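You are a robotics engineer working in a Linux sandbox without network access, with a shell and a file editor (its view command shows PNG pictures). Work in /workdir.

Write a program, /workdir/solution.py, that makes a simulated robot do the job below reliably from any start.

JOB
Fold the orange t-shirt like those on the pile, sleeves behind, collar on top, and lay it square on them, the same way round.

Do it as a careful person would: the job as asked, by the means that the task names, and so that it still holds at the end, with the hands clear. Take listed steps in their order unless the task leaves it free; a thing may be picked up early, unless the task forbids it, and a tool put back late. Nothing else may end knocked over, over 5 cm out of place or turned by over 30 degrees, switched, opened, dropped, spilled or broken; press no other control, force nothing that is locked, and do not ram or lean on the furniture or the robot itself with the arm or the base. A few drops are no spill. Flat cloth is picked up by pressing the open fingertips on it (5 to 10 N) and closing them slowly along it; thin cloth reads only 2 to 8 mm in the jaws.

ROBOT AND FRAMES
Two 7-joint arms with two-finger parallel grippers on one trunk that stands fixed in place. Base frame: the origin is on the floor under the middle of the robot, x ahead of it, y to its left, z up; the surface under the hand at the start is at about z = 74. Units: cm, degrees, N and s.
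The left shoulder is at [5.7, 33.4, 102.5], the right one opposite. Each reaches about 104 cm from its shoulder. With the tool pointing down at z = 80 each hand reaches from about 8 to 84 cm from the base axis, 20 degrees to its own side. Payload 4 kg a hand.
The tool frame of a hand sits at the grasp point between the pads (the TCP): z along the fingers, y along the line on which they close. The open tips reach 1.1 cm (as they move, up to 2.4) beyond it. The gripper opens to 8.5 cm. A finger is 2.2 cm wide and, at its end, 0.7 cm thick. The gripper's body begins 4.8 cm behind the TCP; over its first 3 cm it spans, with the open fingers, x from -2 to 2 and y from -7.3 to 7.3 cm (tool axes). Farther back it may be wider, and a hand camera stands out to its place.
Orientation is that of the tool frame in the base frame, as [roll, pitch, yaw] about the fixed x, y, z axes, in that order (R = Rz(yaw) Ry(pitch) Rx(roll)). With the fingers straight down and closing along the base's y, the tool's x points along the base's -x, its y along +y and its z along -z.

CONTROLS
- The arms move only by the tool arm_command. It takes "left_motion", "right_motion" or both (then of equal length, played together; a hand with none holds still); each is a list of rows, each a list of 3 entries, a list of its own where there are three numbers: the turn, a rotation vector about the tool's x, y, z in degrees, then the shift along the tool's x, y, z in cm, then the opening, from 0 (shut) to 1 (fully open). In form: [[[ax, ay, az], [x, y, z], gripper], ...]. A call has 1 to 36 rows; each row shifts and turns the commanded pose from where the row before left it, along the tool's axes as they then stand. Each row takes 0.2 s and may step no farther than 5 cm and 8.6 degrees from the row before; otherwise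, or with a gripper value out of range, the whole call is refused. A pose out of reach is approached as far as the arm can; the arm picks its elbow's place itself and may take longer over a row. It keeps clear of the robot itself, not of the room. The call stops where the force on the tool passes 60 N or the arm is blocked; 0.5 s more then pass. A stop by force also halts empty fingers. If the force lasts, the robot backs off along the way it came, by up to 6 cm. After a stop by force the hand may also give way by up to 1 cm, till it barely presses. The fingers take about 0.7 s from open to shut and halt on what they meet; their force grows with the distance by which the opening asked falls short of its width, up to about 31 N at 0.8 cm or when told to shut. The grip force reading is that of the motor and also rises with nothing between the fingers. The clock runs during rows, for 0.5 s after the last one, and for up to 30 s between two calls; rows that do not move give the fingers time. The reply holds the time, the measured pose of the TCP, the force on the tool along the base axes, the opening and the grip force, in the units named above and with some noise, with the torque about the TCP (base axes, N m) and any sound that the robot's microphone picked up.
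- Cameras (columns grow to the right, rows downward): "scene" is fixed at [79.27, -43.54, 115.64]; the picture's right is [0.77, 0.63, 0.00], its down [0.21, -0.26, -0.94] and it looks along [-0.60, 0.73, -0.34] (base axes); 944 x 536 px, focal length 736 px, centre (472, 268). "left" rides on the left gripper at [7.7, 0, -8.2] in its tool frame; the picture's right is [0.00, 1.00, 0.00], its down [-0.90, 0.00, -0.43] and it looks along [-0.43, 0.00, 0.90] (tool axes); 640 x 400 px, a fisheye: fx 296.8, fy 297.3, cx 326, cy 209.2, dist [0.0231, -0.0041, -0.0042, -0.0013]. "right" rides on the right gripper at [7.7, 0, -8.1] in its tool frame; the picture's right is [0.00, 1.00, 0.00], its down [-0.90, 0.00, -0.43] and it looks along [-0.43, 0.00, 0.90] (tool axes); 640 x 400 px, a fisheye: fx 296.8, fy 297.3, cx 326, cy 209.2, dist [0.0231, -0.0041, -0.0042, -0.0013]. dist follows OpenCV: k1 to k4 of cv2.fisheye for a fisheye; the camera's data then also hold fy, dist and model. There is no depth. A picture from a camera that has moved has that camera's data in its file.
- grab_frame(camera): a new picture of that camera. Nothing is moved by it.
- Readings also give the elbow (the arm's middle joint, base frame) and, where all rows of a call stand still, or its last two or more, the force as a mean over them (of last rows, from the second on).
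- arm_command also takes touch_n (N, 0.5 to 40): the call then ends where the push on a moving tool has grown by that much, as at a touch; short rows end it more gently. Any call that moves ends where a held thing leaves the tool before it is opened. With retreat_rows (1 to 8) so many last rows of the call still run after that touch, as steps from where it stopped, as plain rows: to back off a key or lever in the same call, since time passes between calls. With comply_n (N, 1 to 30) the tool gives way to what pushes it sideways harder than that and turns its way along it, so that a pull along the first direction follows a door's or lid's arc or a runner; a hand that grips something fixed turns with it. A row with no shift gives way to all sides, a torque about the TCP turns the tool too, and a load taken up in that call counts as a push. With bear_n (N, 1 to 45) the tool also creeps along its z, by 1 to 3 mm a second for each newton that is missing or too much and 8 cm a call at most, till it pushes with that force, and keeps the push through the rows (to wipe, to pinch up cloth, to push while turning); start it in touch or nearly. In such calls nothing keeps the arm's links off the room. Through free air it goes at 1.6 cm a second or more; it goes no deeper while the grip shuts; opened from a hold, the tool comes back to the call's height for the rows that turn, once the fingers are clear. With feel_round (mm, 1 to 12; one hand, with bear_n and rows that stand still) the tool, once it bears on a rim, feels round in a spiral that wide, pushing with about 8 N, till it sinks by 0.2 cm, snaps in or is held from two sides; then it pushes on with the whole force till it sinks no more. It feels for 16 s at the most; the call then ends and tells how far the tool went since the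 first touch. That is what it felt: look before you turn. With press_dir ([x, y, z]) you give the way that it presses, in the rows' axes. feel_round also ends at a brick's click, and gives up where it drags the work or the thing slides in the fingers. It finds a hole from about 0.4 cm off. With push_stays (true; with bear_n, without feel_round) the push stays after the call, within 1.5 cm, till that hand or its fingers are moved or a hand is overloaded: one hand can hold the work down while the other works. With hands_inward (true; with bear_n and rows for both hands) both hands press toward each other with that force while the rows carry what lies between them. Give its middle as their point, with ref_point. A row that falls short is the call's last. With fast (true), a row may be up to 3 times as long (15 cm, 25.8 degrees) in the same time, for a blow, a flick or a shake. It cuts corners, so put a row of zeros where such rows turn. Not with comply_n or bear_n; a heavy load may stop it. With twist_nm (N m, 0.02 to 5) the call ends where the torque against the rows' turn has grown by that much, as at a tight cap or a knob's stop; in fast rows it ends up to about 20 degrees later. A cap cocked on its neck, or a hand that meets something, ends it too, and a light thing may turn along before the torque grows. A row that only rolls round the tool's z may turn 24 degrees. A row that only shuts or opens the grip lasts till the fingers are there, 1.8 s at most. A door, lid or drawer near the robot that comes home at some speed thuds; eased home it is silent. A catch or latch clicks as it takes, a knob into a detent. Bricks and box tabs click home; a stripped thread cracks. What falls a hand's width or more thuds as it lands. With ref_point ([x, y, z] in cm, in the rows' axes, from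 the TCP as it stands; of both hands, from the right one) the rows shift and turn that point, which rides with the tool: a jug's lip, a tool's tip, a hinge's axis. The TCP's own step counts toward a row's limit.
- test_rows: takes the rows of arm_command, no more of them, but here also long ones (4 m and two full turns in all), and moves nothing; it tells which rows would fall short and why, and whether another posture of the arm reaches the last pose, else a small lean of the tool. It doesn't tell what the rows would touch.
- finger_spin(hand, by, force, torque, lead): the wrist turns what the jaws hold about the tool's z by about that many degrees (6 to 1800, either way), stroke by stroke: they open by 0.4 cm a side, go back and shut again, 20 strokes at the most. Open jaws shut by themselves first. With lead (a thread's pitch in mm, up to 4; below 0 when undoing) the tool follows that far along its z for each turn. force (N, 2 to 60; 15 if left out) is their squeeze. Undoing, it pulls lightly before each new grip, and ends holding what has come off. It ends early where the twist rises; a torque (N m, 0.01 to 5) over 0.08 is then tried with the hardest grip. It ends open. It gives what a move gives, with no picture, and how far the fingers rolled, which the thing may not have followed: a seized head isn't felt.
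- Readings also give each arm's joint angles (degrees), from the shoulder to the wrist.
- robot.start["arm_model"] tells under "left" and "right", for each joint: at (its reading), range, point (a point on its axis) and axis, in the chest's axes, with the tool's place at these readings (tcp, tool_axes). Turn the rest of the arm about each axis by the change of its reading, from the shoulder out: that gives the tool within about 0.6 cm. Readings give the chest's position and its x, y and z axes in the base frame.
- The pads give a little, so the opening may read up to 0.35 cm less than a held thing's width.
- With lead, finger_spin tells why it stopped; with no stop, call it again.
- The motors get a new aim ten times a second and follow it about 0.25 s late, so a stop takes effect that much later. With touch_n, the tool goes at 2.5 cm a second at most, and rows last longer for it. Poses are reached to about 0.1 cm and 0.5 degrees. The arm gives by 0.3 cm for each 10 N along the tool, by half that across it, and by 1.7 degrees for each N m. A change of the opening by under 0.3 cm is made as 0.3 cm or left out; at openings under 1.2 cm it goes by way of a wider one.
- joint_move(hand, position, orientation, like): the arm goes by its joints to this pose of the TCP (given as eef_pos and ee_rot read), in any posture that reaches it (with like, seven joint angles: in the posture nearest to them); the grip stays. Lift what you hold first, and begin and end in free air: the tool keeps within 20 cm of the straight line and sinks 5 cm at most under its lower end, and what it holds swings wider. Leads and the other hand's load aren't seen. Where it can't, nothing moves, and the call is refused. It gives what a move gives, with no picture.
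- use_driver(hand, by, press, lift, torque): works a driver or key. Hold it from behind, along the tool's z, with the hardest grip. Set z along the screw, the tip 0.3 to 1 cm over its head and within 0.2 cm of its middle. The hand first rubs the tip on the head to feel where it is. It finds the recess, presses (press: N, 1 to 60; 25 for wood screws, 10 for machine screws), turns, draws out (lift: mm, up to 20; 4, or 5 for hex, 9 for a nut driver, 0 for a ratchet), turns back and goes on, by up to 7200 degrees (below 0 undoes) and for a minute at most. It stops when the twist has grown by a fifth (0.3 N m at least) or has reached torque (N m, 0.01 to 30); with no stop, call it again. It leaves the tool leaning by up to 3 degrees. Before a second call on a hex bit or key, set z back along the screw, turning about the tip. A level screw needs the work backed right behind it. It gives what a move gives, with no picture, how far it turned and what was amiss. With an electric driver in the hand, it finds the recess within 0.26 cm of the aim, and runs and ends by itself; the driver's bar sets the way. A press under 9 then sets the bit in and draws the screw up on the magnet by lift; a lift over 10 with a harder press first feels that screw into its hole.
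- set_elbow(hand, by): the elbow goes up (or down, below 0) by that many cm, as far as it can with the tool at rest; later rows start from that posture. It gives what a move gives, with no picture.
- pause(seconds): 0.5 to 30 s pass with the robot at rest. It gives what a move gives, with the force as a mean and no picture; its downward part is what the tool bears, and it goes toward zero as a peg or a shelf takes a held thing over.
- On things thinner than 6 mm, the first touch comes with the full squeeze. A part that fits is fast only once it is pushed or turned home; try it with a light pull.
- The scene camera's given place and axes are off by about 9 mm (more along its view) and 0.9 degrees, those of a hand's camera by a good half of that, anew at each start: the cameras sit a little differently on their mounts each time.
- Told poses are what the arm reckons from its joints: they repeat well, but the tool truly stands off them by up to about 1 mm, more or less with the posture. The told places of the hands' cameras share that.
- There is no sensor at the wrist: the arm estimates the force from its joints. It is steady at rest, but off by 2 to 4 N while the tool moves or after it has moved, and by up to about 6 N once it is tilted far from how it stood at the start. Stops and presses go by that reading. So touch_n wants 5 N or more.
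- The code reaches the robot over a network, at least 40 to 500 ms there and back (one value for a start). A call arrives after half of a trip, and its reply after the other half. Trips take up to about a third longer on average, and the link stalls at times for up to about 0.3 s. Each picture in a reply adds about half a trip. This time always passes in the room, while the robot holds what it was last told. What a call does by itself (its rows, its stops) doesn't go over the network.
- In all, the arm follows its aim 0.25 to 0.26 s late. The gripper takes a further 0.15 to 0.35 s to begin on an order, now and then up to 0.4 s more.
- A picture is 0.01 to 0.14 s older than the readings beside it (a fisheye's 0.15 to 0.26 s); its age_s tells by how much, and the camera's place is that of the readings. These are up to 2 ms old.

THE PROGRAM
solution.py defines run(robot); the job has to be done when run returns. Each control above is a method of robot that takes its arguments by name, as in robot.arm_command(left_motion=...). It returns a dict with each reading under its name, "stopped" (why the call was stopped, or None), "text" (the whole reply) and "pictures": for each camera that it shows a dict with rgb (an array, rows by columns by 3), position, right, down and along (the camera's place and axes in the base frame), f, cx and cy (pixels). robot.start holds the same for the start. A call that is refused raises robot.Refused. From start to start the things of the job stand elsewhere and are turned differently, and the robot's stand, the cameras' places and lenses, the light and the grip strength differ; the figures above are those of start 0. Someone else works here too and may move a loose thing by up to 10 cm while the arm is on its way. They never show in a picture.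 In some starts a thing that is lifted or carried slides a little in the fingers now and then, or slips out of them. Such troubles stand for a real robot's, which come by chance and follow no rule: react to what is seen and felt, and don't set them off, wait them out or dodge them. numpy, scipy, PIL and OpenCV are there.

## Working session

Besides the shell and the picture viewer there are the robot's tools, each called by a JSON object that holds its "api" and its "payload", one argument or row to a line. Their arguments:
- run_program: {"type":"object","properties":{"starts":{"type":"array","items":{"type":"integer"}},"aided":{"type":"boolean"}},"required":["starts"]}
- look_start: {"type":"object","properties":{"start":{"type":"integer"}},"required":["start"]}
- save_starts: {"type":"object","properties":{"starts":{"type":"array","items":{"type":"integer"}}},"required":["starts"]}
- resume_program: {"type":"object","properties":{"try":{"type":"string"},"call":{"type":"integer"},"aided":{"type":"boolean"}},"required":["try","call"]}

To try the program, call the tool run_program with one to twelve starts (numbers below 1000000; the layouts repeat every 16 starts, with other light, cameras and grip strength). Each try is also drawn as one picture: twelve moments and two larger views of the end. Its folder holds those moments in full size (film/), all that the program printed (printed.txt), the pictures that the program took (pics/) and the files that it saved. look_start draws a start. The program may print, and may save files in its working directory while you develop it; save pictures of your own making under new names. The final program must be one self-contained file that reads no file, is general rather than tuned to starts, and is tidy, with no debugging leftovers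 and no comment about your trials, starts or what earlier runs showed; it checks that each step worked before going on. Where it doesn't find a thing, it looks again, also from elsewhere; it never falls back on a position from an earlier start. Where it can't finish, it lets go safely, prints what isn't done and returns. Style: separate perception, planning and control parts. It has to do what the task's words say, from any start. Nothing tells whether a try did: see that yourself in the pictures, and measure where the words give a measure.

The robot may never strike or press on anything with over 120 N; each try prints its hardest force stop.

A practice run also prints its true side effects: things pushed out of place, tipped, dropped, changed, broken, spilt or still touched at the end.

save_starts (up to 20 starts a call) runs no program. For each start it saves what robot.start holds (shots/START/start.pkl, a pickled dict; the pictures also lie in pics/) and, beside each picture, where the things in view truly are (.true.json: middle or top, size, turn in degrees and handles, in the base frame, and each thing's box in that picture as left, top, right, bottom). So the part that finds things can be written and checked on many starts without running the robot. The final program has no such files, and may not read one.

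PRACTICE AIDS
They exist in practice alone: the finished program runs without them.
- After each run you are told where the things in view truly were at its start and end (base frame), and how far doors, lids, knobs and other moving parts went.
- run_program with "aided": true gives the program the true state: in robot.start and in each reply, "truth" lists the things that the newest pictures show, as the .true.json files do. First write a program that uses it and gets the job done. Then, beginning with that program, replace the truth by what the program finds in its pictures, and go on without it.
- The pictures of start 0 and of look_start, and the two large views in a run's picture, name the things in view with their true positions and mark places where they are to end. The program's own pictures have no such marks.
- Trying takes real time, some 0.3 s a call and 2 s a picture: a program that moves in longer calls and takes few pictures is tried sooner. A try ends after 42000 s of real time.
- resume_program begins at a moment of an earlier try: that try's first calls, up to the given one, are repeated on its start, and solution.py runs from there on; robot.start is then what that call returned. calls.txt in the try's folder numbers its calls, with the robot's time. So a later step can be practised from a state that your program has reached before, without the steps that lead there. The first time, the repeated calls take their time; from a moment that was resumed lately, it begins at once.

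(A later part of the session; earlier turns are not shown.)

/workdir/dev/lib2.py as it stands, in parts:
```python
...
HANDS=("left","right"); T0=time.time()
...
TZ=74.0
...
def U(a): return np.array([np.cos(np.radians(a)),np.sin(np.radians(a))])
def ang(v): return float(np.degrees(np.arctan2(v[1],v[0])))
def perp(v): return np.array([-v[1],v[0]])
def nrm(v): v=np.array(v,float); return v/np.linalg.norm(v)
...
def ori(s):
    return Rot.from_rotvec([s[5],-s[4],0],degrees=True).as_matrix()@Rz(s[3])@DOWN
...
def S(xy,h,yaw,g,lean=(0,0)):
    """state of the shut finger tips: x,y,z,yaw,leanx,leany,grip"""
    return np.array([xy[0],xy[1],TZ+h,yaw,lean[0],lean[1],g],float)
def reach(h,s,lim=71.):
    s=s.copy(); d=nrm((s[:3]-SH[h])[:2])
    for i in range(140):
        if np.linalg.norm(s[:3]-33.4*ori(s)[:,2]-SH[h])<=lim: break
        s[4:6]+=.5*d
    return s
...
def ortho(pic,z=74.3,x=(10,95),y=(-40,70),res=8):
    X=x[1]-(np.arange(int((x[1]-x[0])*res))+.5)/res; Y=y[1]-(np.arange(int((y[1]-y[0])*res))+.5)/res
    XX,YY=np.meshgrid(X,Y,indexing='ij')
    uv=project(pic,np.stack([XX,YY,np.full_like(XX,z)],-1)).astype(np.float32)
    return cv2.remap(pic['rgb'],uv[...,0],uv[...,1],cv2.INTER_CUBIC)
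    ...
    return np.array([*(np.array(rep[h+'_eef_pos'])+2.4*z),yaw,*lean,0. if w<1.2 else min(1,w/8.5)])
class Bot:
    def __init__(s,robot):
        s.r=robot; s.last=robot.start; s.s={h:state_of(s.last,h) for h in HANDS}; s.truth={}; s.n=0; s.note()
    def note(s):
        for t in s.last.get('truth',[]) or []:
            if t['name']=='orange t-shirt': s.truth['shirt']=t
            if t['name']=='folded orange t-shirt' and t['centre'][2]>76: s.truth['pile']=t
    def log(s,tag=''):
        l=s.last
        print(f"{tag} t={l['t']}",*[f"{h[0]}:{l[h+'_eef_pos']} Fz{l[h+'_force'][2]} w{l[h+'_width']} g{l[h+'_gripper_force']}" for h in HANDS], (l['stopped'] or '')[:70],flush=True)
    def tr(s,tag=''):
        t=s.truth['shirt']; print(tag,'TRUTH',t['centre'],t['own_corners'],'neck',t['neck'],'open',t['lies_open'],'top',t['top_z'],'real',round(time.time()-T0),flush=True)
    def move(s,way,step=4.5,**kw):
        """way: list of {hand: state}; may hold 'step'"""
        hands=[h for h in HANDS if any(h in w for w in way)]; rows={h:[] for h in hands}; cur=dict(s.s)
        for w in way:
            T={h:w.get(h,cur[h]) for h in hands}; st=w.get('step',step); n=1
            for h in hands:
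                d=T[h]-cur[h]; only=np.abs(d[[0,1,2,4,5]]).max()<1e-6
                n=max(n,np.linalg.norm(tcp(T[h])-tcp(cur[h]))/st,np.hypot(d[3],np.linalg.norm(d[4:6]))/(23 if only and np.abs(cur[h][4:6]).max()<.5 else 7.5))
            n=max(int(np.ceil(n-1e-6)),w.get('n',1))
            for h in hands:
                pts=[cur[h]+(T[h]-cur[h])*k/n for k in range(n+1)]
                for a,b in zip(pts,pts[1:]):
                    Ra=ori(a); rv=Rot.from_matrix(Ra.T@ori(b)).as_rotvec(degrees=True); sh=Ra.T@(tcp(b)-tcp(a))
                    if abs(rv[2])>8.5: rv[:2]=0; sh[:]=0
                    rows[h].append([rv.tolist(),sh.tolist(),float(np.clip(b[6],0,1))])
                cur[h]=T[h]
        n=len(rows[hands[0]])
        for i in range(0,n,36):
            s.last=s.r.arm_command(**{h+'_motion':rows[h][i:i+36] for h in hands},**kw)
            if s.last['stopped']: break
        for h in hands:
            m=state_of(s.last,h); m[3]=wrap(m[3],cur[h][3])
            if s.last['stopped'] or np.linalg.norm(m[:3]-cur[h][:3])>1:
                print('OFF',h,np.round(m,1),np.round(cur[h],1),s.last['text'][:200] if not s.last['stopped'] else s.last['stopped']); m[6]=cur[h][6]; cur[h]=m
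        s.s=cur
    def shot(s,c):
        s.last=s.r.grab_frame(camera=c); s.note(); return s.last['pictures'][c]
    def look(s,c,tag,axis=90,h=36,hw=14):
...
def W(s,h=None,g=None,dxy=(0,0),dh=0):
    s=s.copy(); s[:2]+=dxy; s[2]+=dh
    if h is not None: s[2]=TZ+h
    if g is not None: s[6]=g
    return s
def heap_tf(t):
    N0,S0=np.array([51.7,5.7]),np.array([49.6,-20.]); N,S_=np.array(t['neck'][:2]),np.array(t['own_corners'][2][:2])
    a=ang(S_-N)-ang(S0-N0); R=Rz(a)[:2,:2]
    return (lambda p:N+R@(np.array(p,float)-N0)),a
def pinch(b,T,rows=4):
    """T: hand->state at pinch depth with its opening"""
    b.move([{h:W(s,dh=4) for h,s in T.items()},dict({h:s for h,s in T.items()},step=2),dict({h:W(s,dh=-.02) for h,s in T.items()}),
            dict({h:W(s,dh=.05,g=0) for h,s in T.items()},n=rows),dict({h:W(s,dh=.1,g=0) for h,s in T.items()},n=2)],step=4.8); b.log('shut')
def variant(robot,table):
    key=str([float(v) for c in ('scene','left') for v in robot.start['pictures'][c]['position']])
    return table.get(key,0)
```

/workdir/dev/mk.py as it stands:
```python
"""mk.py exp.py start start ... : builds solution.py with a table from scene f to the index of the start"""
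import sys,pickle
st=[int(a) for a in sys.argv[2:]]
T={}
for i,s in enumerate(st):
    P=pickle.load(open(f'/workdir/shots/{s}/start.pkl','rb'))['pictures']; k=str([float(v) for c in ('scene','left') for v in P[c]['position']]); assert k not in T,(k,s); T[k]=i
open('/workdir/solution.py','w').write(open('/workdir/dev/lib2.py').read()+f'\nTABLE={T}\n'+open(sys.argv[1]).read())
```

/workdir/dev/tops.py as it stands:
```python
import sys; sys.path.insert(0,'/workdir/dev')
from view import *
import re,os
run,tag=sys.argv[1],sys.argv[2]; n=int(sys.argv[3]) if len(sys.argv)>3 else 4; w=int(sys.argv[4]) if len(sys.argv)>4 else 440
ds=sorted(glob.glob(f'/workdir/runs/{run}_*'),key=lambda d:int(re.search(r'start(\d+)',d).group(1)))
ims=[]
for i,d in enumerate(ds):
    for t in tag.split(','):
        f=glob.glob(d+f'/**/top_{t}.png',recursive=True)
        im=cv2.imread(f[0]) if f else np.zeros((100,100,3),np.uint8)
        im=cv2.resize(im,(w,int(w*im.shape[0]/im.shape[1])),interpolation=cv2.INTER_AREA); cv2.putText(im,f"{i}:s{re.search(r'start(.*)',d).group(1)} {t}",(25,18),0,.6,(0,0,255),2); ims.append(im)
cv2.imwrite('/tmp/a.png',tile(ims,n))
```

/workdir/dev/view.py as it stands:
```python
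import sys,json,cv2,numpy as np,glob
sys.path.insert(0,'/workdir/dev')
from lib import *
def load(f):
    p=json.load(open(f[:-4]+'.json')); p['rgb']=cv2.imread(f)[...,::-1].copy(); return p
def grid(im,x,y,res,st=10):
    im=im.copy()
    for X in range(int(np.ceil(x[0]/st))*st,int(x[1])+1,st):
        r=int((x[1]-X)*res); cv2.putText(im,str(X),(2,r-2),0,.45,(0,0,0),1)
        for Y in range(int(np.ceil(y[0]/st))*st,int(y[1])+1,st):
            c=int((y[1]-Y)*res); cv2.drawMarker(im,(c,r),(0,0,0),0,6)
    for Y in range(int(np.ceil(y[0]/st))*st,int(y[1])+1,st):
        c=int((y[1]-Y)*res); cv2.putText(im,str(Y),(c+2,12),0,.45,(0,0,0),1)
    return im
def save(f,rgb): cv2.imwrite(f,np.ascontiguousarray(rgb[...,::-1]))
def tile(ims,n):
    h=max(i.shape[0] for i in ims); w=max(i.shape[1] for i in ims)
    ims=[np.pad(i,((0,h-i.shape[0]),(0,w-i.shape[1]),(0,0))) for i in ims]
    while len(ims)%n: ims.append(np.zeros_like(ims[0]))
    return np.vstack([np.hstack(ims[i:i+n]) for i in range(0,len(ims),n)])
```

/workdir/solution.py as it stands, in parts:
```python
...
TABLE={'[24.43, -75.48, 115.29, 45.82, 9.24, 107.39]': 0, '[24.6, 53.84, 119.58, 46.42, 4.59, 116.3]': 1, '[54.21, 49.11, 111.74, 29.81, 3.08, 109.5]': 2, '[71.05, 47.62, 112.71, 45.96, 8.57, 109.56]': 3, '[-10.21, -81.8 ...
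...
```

View /tmp/a.png

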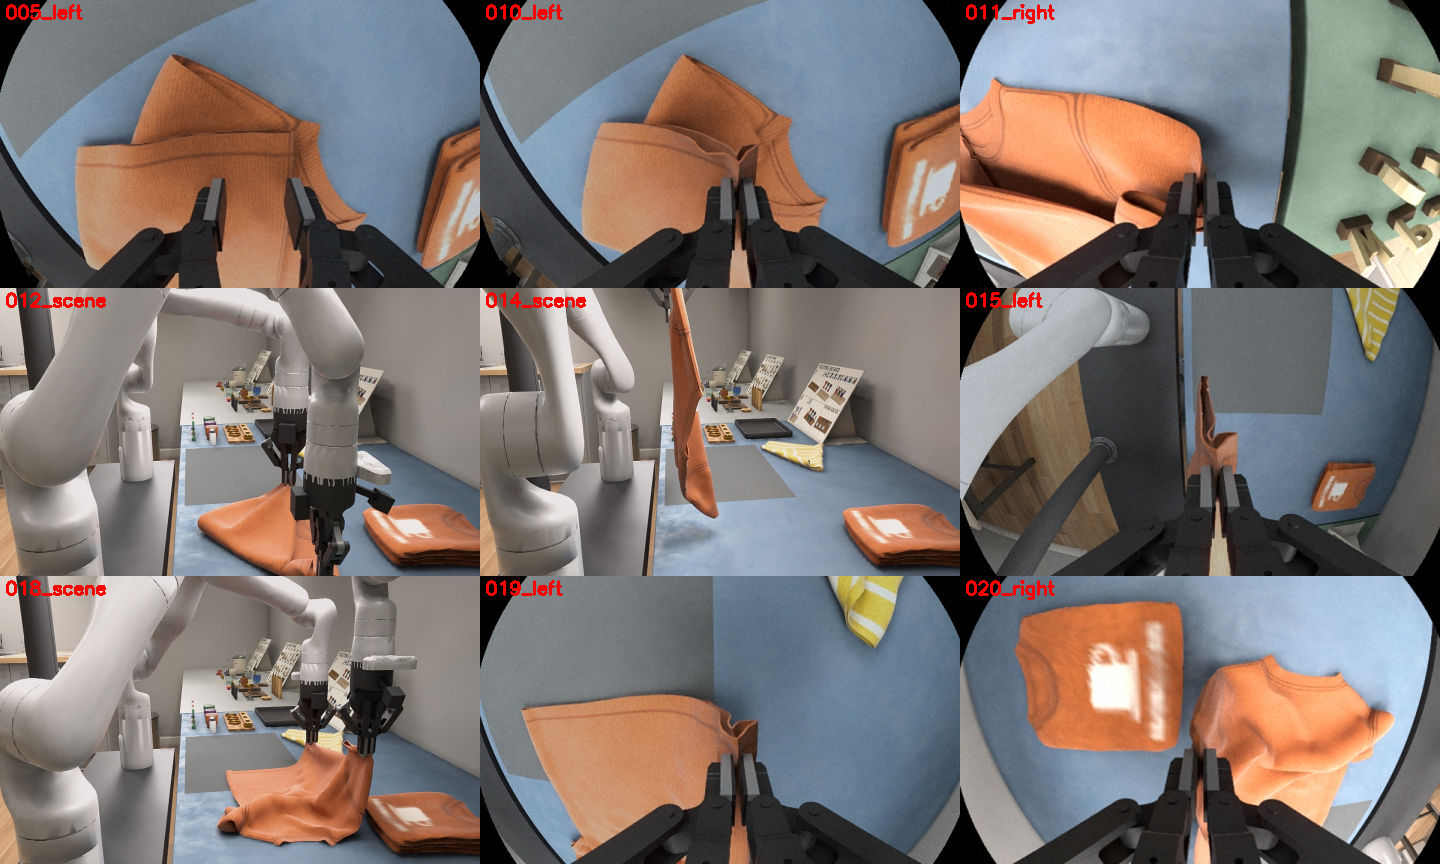

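```bash
cd /workdir; python3 dev/tops.py 007 a 4 480; cat runs/007_start148/calls.txt | tr '\n' ';'; cat runs/007_start84/calls.txt | tr '\n' ';'
```

```text
1 7.9 s arm_command;2 14.9 s arm_command;3 33.3 s arm_command;4 36.1 s arm_command;5 41.3 s arm_command;6 41.6 s grab_frame;7 49.7 s arm_command;8 50.0 s grab_frame;9 51.9 s arm_command;10 54.1 s arm_command;11 54.4 s grab_frame;12 54.8 s grab_frame;13 55.3 s grab_frame;1 5.5 s arm_command;2 20.1 s arm_command;3 23.6 s arm_command;4 27.5 s arm_command;5 27.6 s grab_frame;6 34.2 s arm_command;7 36.2 s arm_command;8 39.6 s arm_command;9 39.6 s grab_frame;10 39.7 s grab_frame;11 39.9 s grab_frame;
```

View /tmp/a.png

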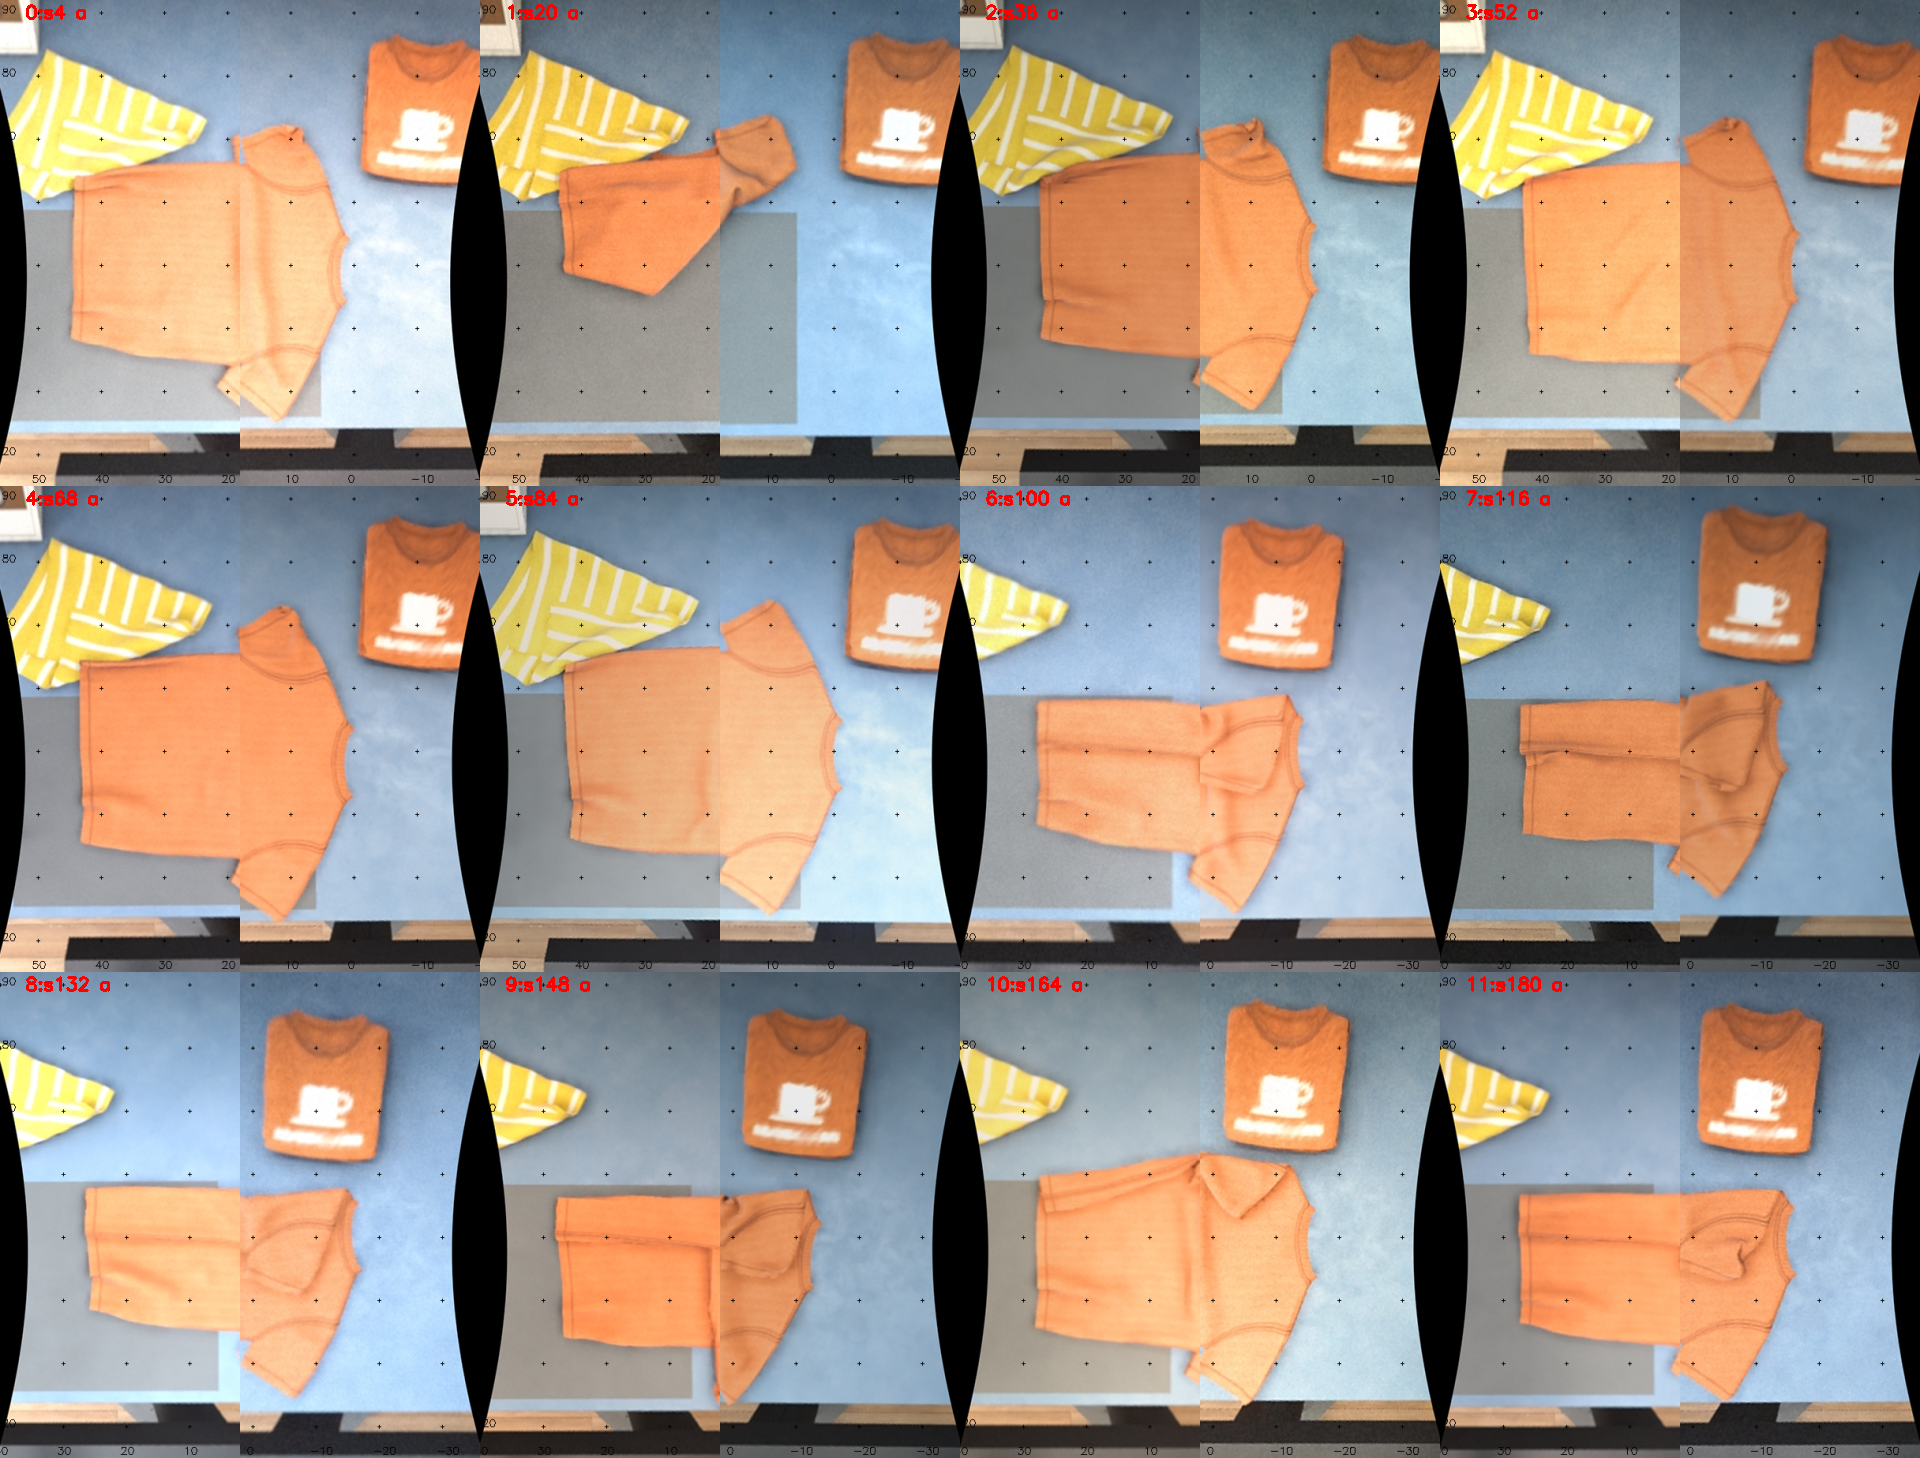

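```bash
cd /workdir; python3 - <<'E'
import sys; sys.path.insert(0,'dev')
from view import *
ims=[]
for r in ('007_start84','007_start68'):
    fs=sorted(glob.glob(f'runs/{r}/pics/*_left.png'))[-1],sorted(glob.glob(f'runs/{r}/pics/*_right.png'))[-1]
    x=(20,78);y=(-5,47)
    A,B=[ortho(load(f),74.4,x,y,15) for f in fs]
    A[:,(47-24)*15:]=B[:,(47-24)*15:]
    ims.append(grid(A,x,y,15,5))
save('/tmp/a.png',tile(ims,2))
E
```

```text
(no output)
```

View /tmp/a.png

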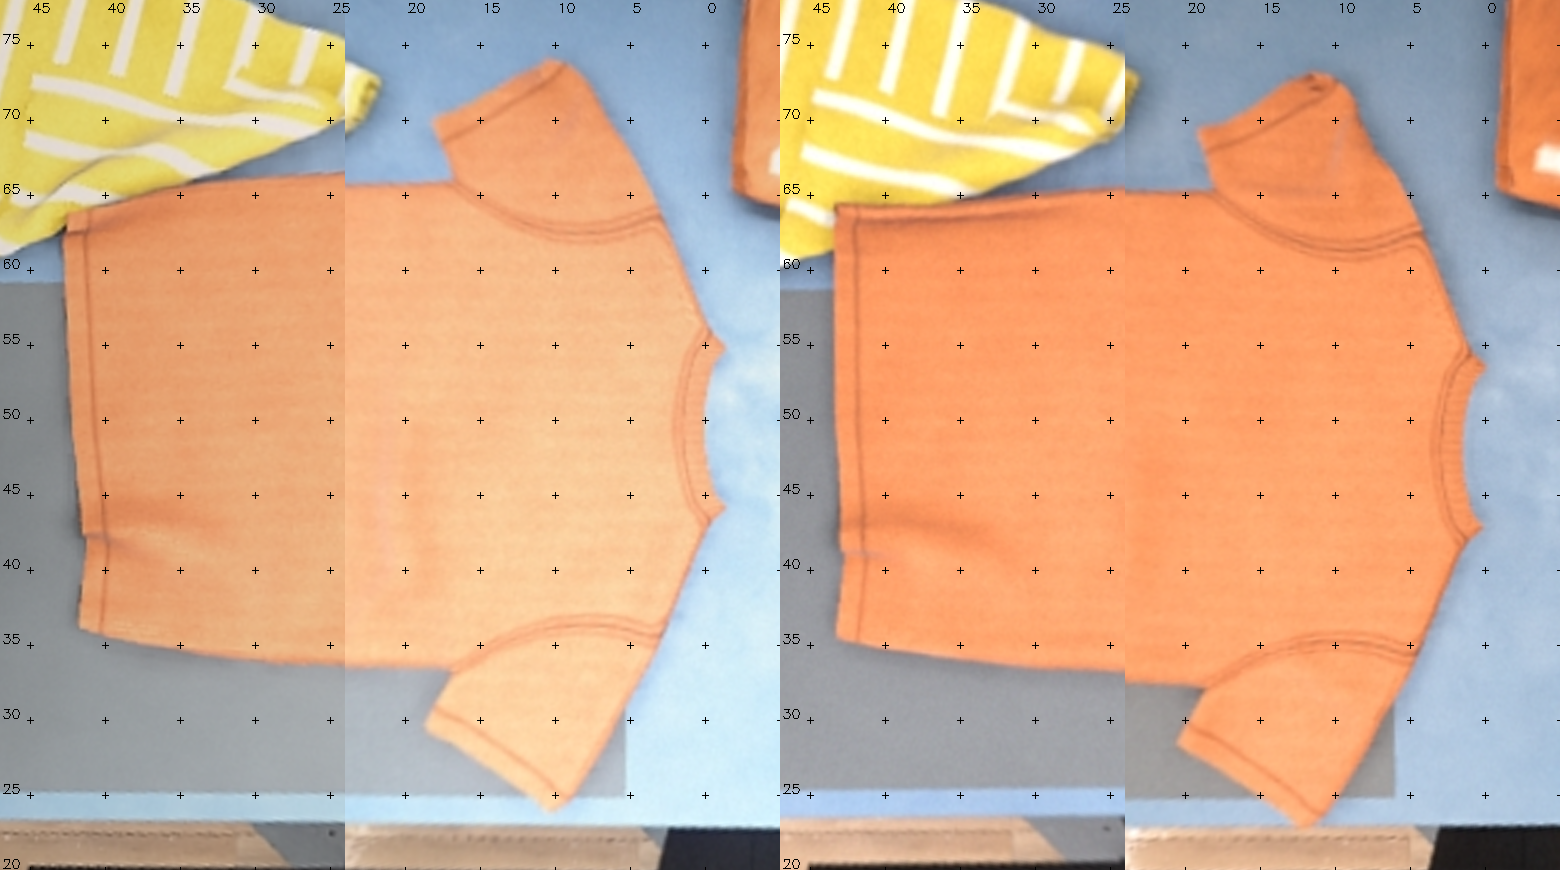

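```bash
cd /workdir; python3 - <<'E'
s=open('dev/lib2.py').read()
s=s.replace("TZ=74.0\n","TZ=74.0\n_LOG=open('log.txt','w')\ndef say(*a,**k): print(*a,file=_LOG,flush=True)\n")
s=s.replace("        print(f\"{tag} t=","        say(f\"{tag} t=").replace("; print(tag,'TRUTH'","; say(tag,'TRUTH'")
s=s.replace("print('OFF',h,np.round(m,1),np.round(cur[h],1),s.last['text'][:200] if not s.last['stopped'] else s.last['stopped'])","say('OFF',h,np.round(m,1).tolist(),np.round(cur[h],1).tolist(),s.last['stopped'],extra(s.last))")
s=s.replace("            if s.last['stopped']: break\n","            if extra(s.last): say('NOTE',s.last['t'],extra(s.last))\n            if s.last['stopped']: break\n")
s=s.replace("class Bot:","def extra(r): return [l for l in r['text'].split('\\n') if not re.match(r'(t|(left|right)_[a-z_ ]+|chest [a-z]+):|(left|right) joints allow',l)]\nclass Bot:")
s=s.replace('''def reach(h,s,lim=71.):
    s=s.copy(); d=nrm((s[:3]-SH[h])[:2])''','''def reach(h,s,lim=71.,d=None):
    s=s.copy(); o=nrm((s[:3]-SH[h])[:2]); d=o if d is None else d*np.sign(d@o)''')
a=s.index('def pinch'); b=s.index('def variant')
s=s[:a]+'''def pinch(b,T,tag='',rows=1):
    """T: hand->state at pinch depth with its opening"""
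    b.move([{h:W(s,dh=4) for h,s in T.items()},dict({h:s for h,s in T.items()},step=2),dict({h:s for h,s in T.items()}),
            dict({h:W(s,g=0) for h,s in T.items()},n=rows)],step=4.8); b.log('shut '+tag)
def turn_to(b,T):
    """go above T, rolling there"""
    b.move([{h:np.array([*T[h][:2],TZ+16,b.s[h][3],0,0,T[h][6]]) if np.linalg.norm(T[h][:2]-SH[h][:2])<68 else np.array([*(SH[h][:2]+66*nrm(T[h][:2]-SH[h][:2])),TZ+16,b.s[h][3],0,0,T[h][6]]) for h in T}],step=4.8)
    b.move([{h:np.array([*b.s[h][:3],T[h][3],0,0,T[h][6]]) for h in T}])
'''+s[b:]
open('dev/lib2.py','w').write(s)
E
cat > dev/e5.py <<'E'
def cat(l,a):
    return a*np.arcsinh(l/a),np.hypot(l,a)-a
def release(b,away,g=.4,up=5):
    b.move([{h:W(b.s[h],g=g,dxy=away[h]*1.5) for h in HANDS}|dict(n=2),{h:W(b.s[h],g=g,dxy=away[h]*2.2,dh=1) for h in HANDS}|dict(n=2),{h:W(b.s[h],g=g,dxy=away[h]*2.5,dh=up) for h in HANDS}])
def run(robot):
    V=variant(robot,TABLE); b=Bot(robot)
    off=np.array([(0,0),(0,-5),(0,-5),(0,-5),(0,-15),(-5,5),(-5,-15),(-5,-10),(-5,-5),(-5,-5),(0,5),(5,-15)][V],float); edge=22.5+off[0]
    D=[6,9][V%2]; leftfar=V//2%2; tv=V//4; phi=10
    say('V',V,D,leftfar,tv)
    f,a=heap_tf(b.truth['shirt'])
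    T=dict(left=S(f([47.7,9.4]),1.1,254+a,.4),right=S(f([47.9,-20.1]),.1,-178+a,.4))
    turn_to(b,T); pinch(b,T,'heap')
    b.move([dict(left=W(b.s['left'],h=8),right=W(b.s['right'],h=5))]); b.shot('left'); b.tr('lift')
    M=dict(right=np.array([23.8,9.8]),left=np.array([14.9,40.]))
    q=np.array([-25.2,9.8]); d=U(phi); O=np.array([edge+24.7,max(-20,-20+off[1])])
    L={h:(M[h]-q)@d for h in HANDS}; yaw=dict(left=270+phi,right=-270+phi)
    def at(s,lift=0):
        w={}; back=np.interp(s,[0,9,12,25],[3,D,D,0])
        for h in HANDS:
            l=max(L[h]-s,0); sp,hh=cat(l,max(.45*s,1e-3)) if l>0 else (0,0)
            w[h]=reach(h,S(O+M[h]+d*(sp-l-back),max(hh,.9)+lift,yaw[h],0))
        return w
    H=at(0,2); mid={h:(b.s[h]+H[h])/2 for h in HANDS}
    for h in HANDS: mid[h][2]+=4; mid[h][0]+=3
    b.move([mid,H]); b.log('hang'); b.shot('left'); b.tr('hang')
    way=[at(s) for s in (0,1,2,4,6,9,12,16,20,25)]
    af=9.6
    for th in (60,90,120,150,180):
        w={}
        for h in HANDS:
            r=M[h][0]-af
            w[h]=reach(h,S(O+[af+r*np.cos(np.radians(th))*(1 if th<100 else .85),M[h][1]],max(1.3,.9*r*np.sin(np.radians(th))),yaw[h]-phi,0))
        way.append(w)
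    b.move(way,step=3.5); release(b,{h:np.array([-1.,0]) for h in HANDS})
    b.look(O+[0,20],'a')
    # second flap
    t=b.truth['shirt']; N=np.array(t['neck'][:2]); C=np.array(t['own_corners'])[:,:2]
    hc=C[0] if C[0][0]<C[1][0] else C[1]; fc=C[1] if C[0][0]<C[1][0] else C[0]; sc=C[3] if C[3][0]<C[2][0] else C[2]
    farfold=(fc[0]+O[0]+16.1)/2; hem_mid=np.array([farfold-9.45,(hc[1]+fc[1])/2])
    eb=nrm(hem_mid-N); ea=-perp(eb); ax=ang(eb)-90; Lb=np.linalg.norm(hem_mid-N)
    G=lambda a_,b_:N+ea*a_+eb*b_
    T=dict(left=S(hc+ea*.6-eb*2,.1,270+ax,.4),right=S(sc+ea*.5+eb*.8,.1,-270+ax,.4))
    pinch(b,T,'near')
    M=dict(right=np.array([24.,(T['right'][:2]-N)@eb]),left=np.array([15.1,(T['left'][:2]-N)@eb]))
    way=[]
    for th in (15,45,70,90,120,150,180):
        w={}
        for h in HANDS:
            r=M[h][0]-af
            w[h]=S(G(-af-r*np.cos(np.radians(th))*(1 if th<100 else .85),M[h][1]),max(1.6,.9*r*np.sin(np.radians(th))),T[h][3],0)
        way.append(w)
    b.move(way,step=3.); release(b,{h:ea for h in HANDS})
    b.look(O+[0,20],'b')
    # half fold
    N=np.array(b.truth['shirt']['neck'][:2])
    side=dict(left=1,right=-1) if leftfar else dict(left=-1,right=1)
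    yaw=dict(left=180,right=0) if leftfar else dict(left=0,right=-180)
    def hs(h,b_,z,g):
        s=S(G(7.4*side[h],b_),z,yaw[h]+ax,g,-ea*side[h]*6)
        return reach(h,s,d=ea if side[h]>0 else None,lim=72)
    T={h:hs(h,1.6,.15,.5) for h in HANDS}
    b.move([{h:S(G(13*side[h],12),26,b.s[h][3],.5) if h=='left' else S(G(13*side[h],-8),26,b.s[h][3],.5) for h in HANDS}]); b.move([{h:np.array([*b.s[h][:3],T[h][3],0,0,.5]) for h in HANDS}])
    pinch(b,T,'shoulders')
    bf=(Lb+.8)/2; r=bf-1.8
    way=[{h:hs(h,bf-r*np.cos(np.radians(th))*(1 if th<100 else .97),max(1.8,.85*r*np.sin(np.radians(th))),0) for h in HANDS} for th in (12,35,60,90,120,150,170,180)]
    b.move(way,step=3.5); b.log('over'); b.shot('scene'); release(b,{h:eb for h in HANDS})
    b.move([{h:reach(h,S(G(13*side[h],42),26,b.s[h][3],.5)) if h=='left' else S(G(13*side[h],18),26,b.s[h][3],.5) for h in HANDS}])
    b.move([{h:np.array([*b.s[h][:3],dict(left=270,right=-90)[h]+ax,*b.s[h][4:6],.5]) for h in HANDS}])
    b.move([dict(left=S(G(-4,48),30,270,1),right=S(G(0,6),30,-90,1))]); b.move([dict(right=S(G(0,6),30,-270,1))])
    b.look(G(0,30),'c')
    b.move([dict(right=S(G(0,10),30,b.s['right'][3],1))]); b.move([dict(right=S(G(0,10),30,-90,1))])
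    # transfer
    N2=np.array(b.truth['shirt']['neck'][:2]); side=dict(left=-1,right=1)
    g,inset,sc_=[(.45,.7,0),(.6,1.1,0),(.45,.7,10)][tv]
    T={h:reach(h,S(N2+ea*side[h]*(9.45-inset)-eb*3.4,0.05+(.3 if sc_ else 0),dict(left=270,right=-90)[h]+ax,g,-ea*side[h]*sc_),d=eb,lim=72) for h in HANDS}
    for h in HANDS: T[h][2]+=1.1*abs(np.sin(np.radians(T[h][4:6]@eb)))
    b.move([{h:W(T[h],h=20) for h in HANDS}]); pinch(b,T,'package')
    p=b.truth['pile']; pc=np.array(p['centre'][:2]); pa=p['yaw']+90; say('pile',pc,pa)
    def ts(c,al,z,lean):
        u=U(al); return {h:S(c-perp(u)*side[h]*8.2,z,dict(left=180,right=-180)[h]+al,0,u*lean) for h in HANDS}
    c0=N2-eb*3.4; a0=ang(eb); goal=pc+U(pa)*6.9; lean=30
    while max(np.linalg.norm(s[:3]-33.4*ori(s)[:,2]-SH[h]) for h,s in ts(goal,pa,6,lean).items())>71: lean+=2
    b.move([ts(c0-eb*1,a0,5,10),ts(c0-eb*6,a0,14,20),ts(c0-eb*12,a0,23,30),ts(goal-U(pa)*22,pa,25,30)],step=3.5); b.log('carry'); b.shot('scene'); b.shot('left'); b.tr('carry')
    b.move([ts(goal-U(pa)*k,pa,z,lean) for k,z in ((17,23.5),(10,19),(5,14),(1.5,9),(0,5.8))],step=2.5); b.log('placed'); b.shot('scene')
    release(b,{h:-perp(U(pa))*side[h] for h in HANDS},g=.5,up=8)
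    b.move([dict(left=S(pc+[-22,20],36,180,1,(20,0)),right=S(pc+[-14,-5],32,-180,1,(25,0)))]); P=b.shot('right'); b.shot('left'); b.shot('scene'); b.tr('end')
    cv2.imwrite('top_d.png',ortho(P,80,(pc[0]-20,pc[0]+20),(pc[1]-20,pc[1]+20),15)[...,::-1])
E
python3 dev/mk.py dev/e5.py 0 1 2 3 4 5 6 7 8 9 10 11 && python3 dev/fake.py 0 5 10 11; cut -c1-150 /tmp/fake/log.txt | grep -v TRUTH | tail -8
```

```text
cut: /tmp/fake/log.txt: No such file or directory
```

```bash
cd /workdir; rm -f log.txt; python3 - <<'E'
s=open('dev/lib2.py').read()
s=s.replace("_LOG=open('log.txt','w')\ndef say(*a,**k): print(*a,file=_LOG,flush=True)","def say(*a,**k):\n    with open('log.txt','a') as f: print(*a,file=f)")
open('dev/lib2.py','w').write(s)
E
python3 dev/mk.py dev/e5.py 0 1 2 3 4 5 6 7 8 9 10 11 && python3 dev/fake.py 11; cut -c1-130 /tmp/fake/log.txt | grep -v TRUTH | tail -12
```

```text
V 11 9 1 2
shut heap t=6.5 l:[52.21, -2.9, 77.5] Fz0.0 w0.3 g0.1 r:[49.31, -32.26, 76.5] Fz0.0 w0.3 g0.1 
hang t=10.9 l:[20.1, 11.71, 123.13] Fz0.0 w0.3 g0.1 r:[25.53, -19.1, 126.65] Fz0.0 w0.3 g0.1 
shut near t=25.1 l:[48.31, -8.78, 76.5] Fz0.0 w0.3 g0.1 r:[50.6, -31.55, 76.5] Fz0.0 w0.3 g0.1 
shut shoulders t=41.5 l:[58.58, 0.29, 76.54] Fz0.0 w0.3 g0.1 r:[50.32, -12.58, 76.54] Fz0.0 w0.3 g0.1 
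over t=43.8 l:[56.74, 1.47, 78.19] Fz0.0 w0.3 g0.1 r:[48.48, -11.4, 78.19] Fz0.0 w0.3 g0.1 
shut package t=65.2 l:[53.7, -16.56, 76.71] Fz0.0 w0.3 g0.1 r:[63.61, -1.12, 76.71] Fz0.0 w0.3 g0.1 
pile [ 76.  -12.4] 9.0
carry t=71.7 l:[58.61, -6.86, 101.07] Fz0.0 w0.3 g0.1 r:[61.18, -23.05, 101.07] Fz0.0 w0.3 g0.1 
placed t=75.4 l:[80.34, -3.42, 81.87] Fz0.0 w0.3 g0.1 r:[82.91, -19.61, 81.87] Fz0.0 w0.3 g0.1 
```

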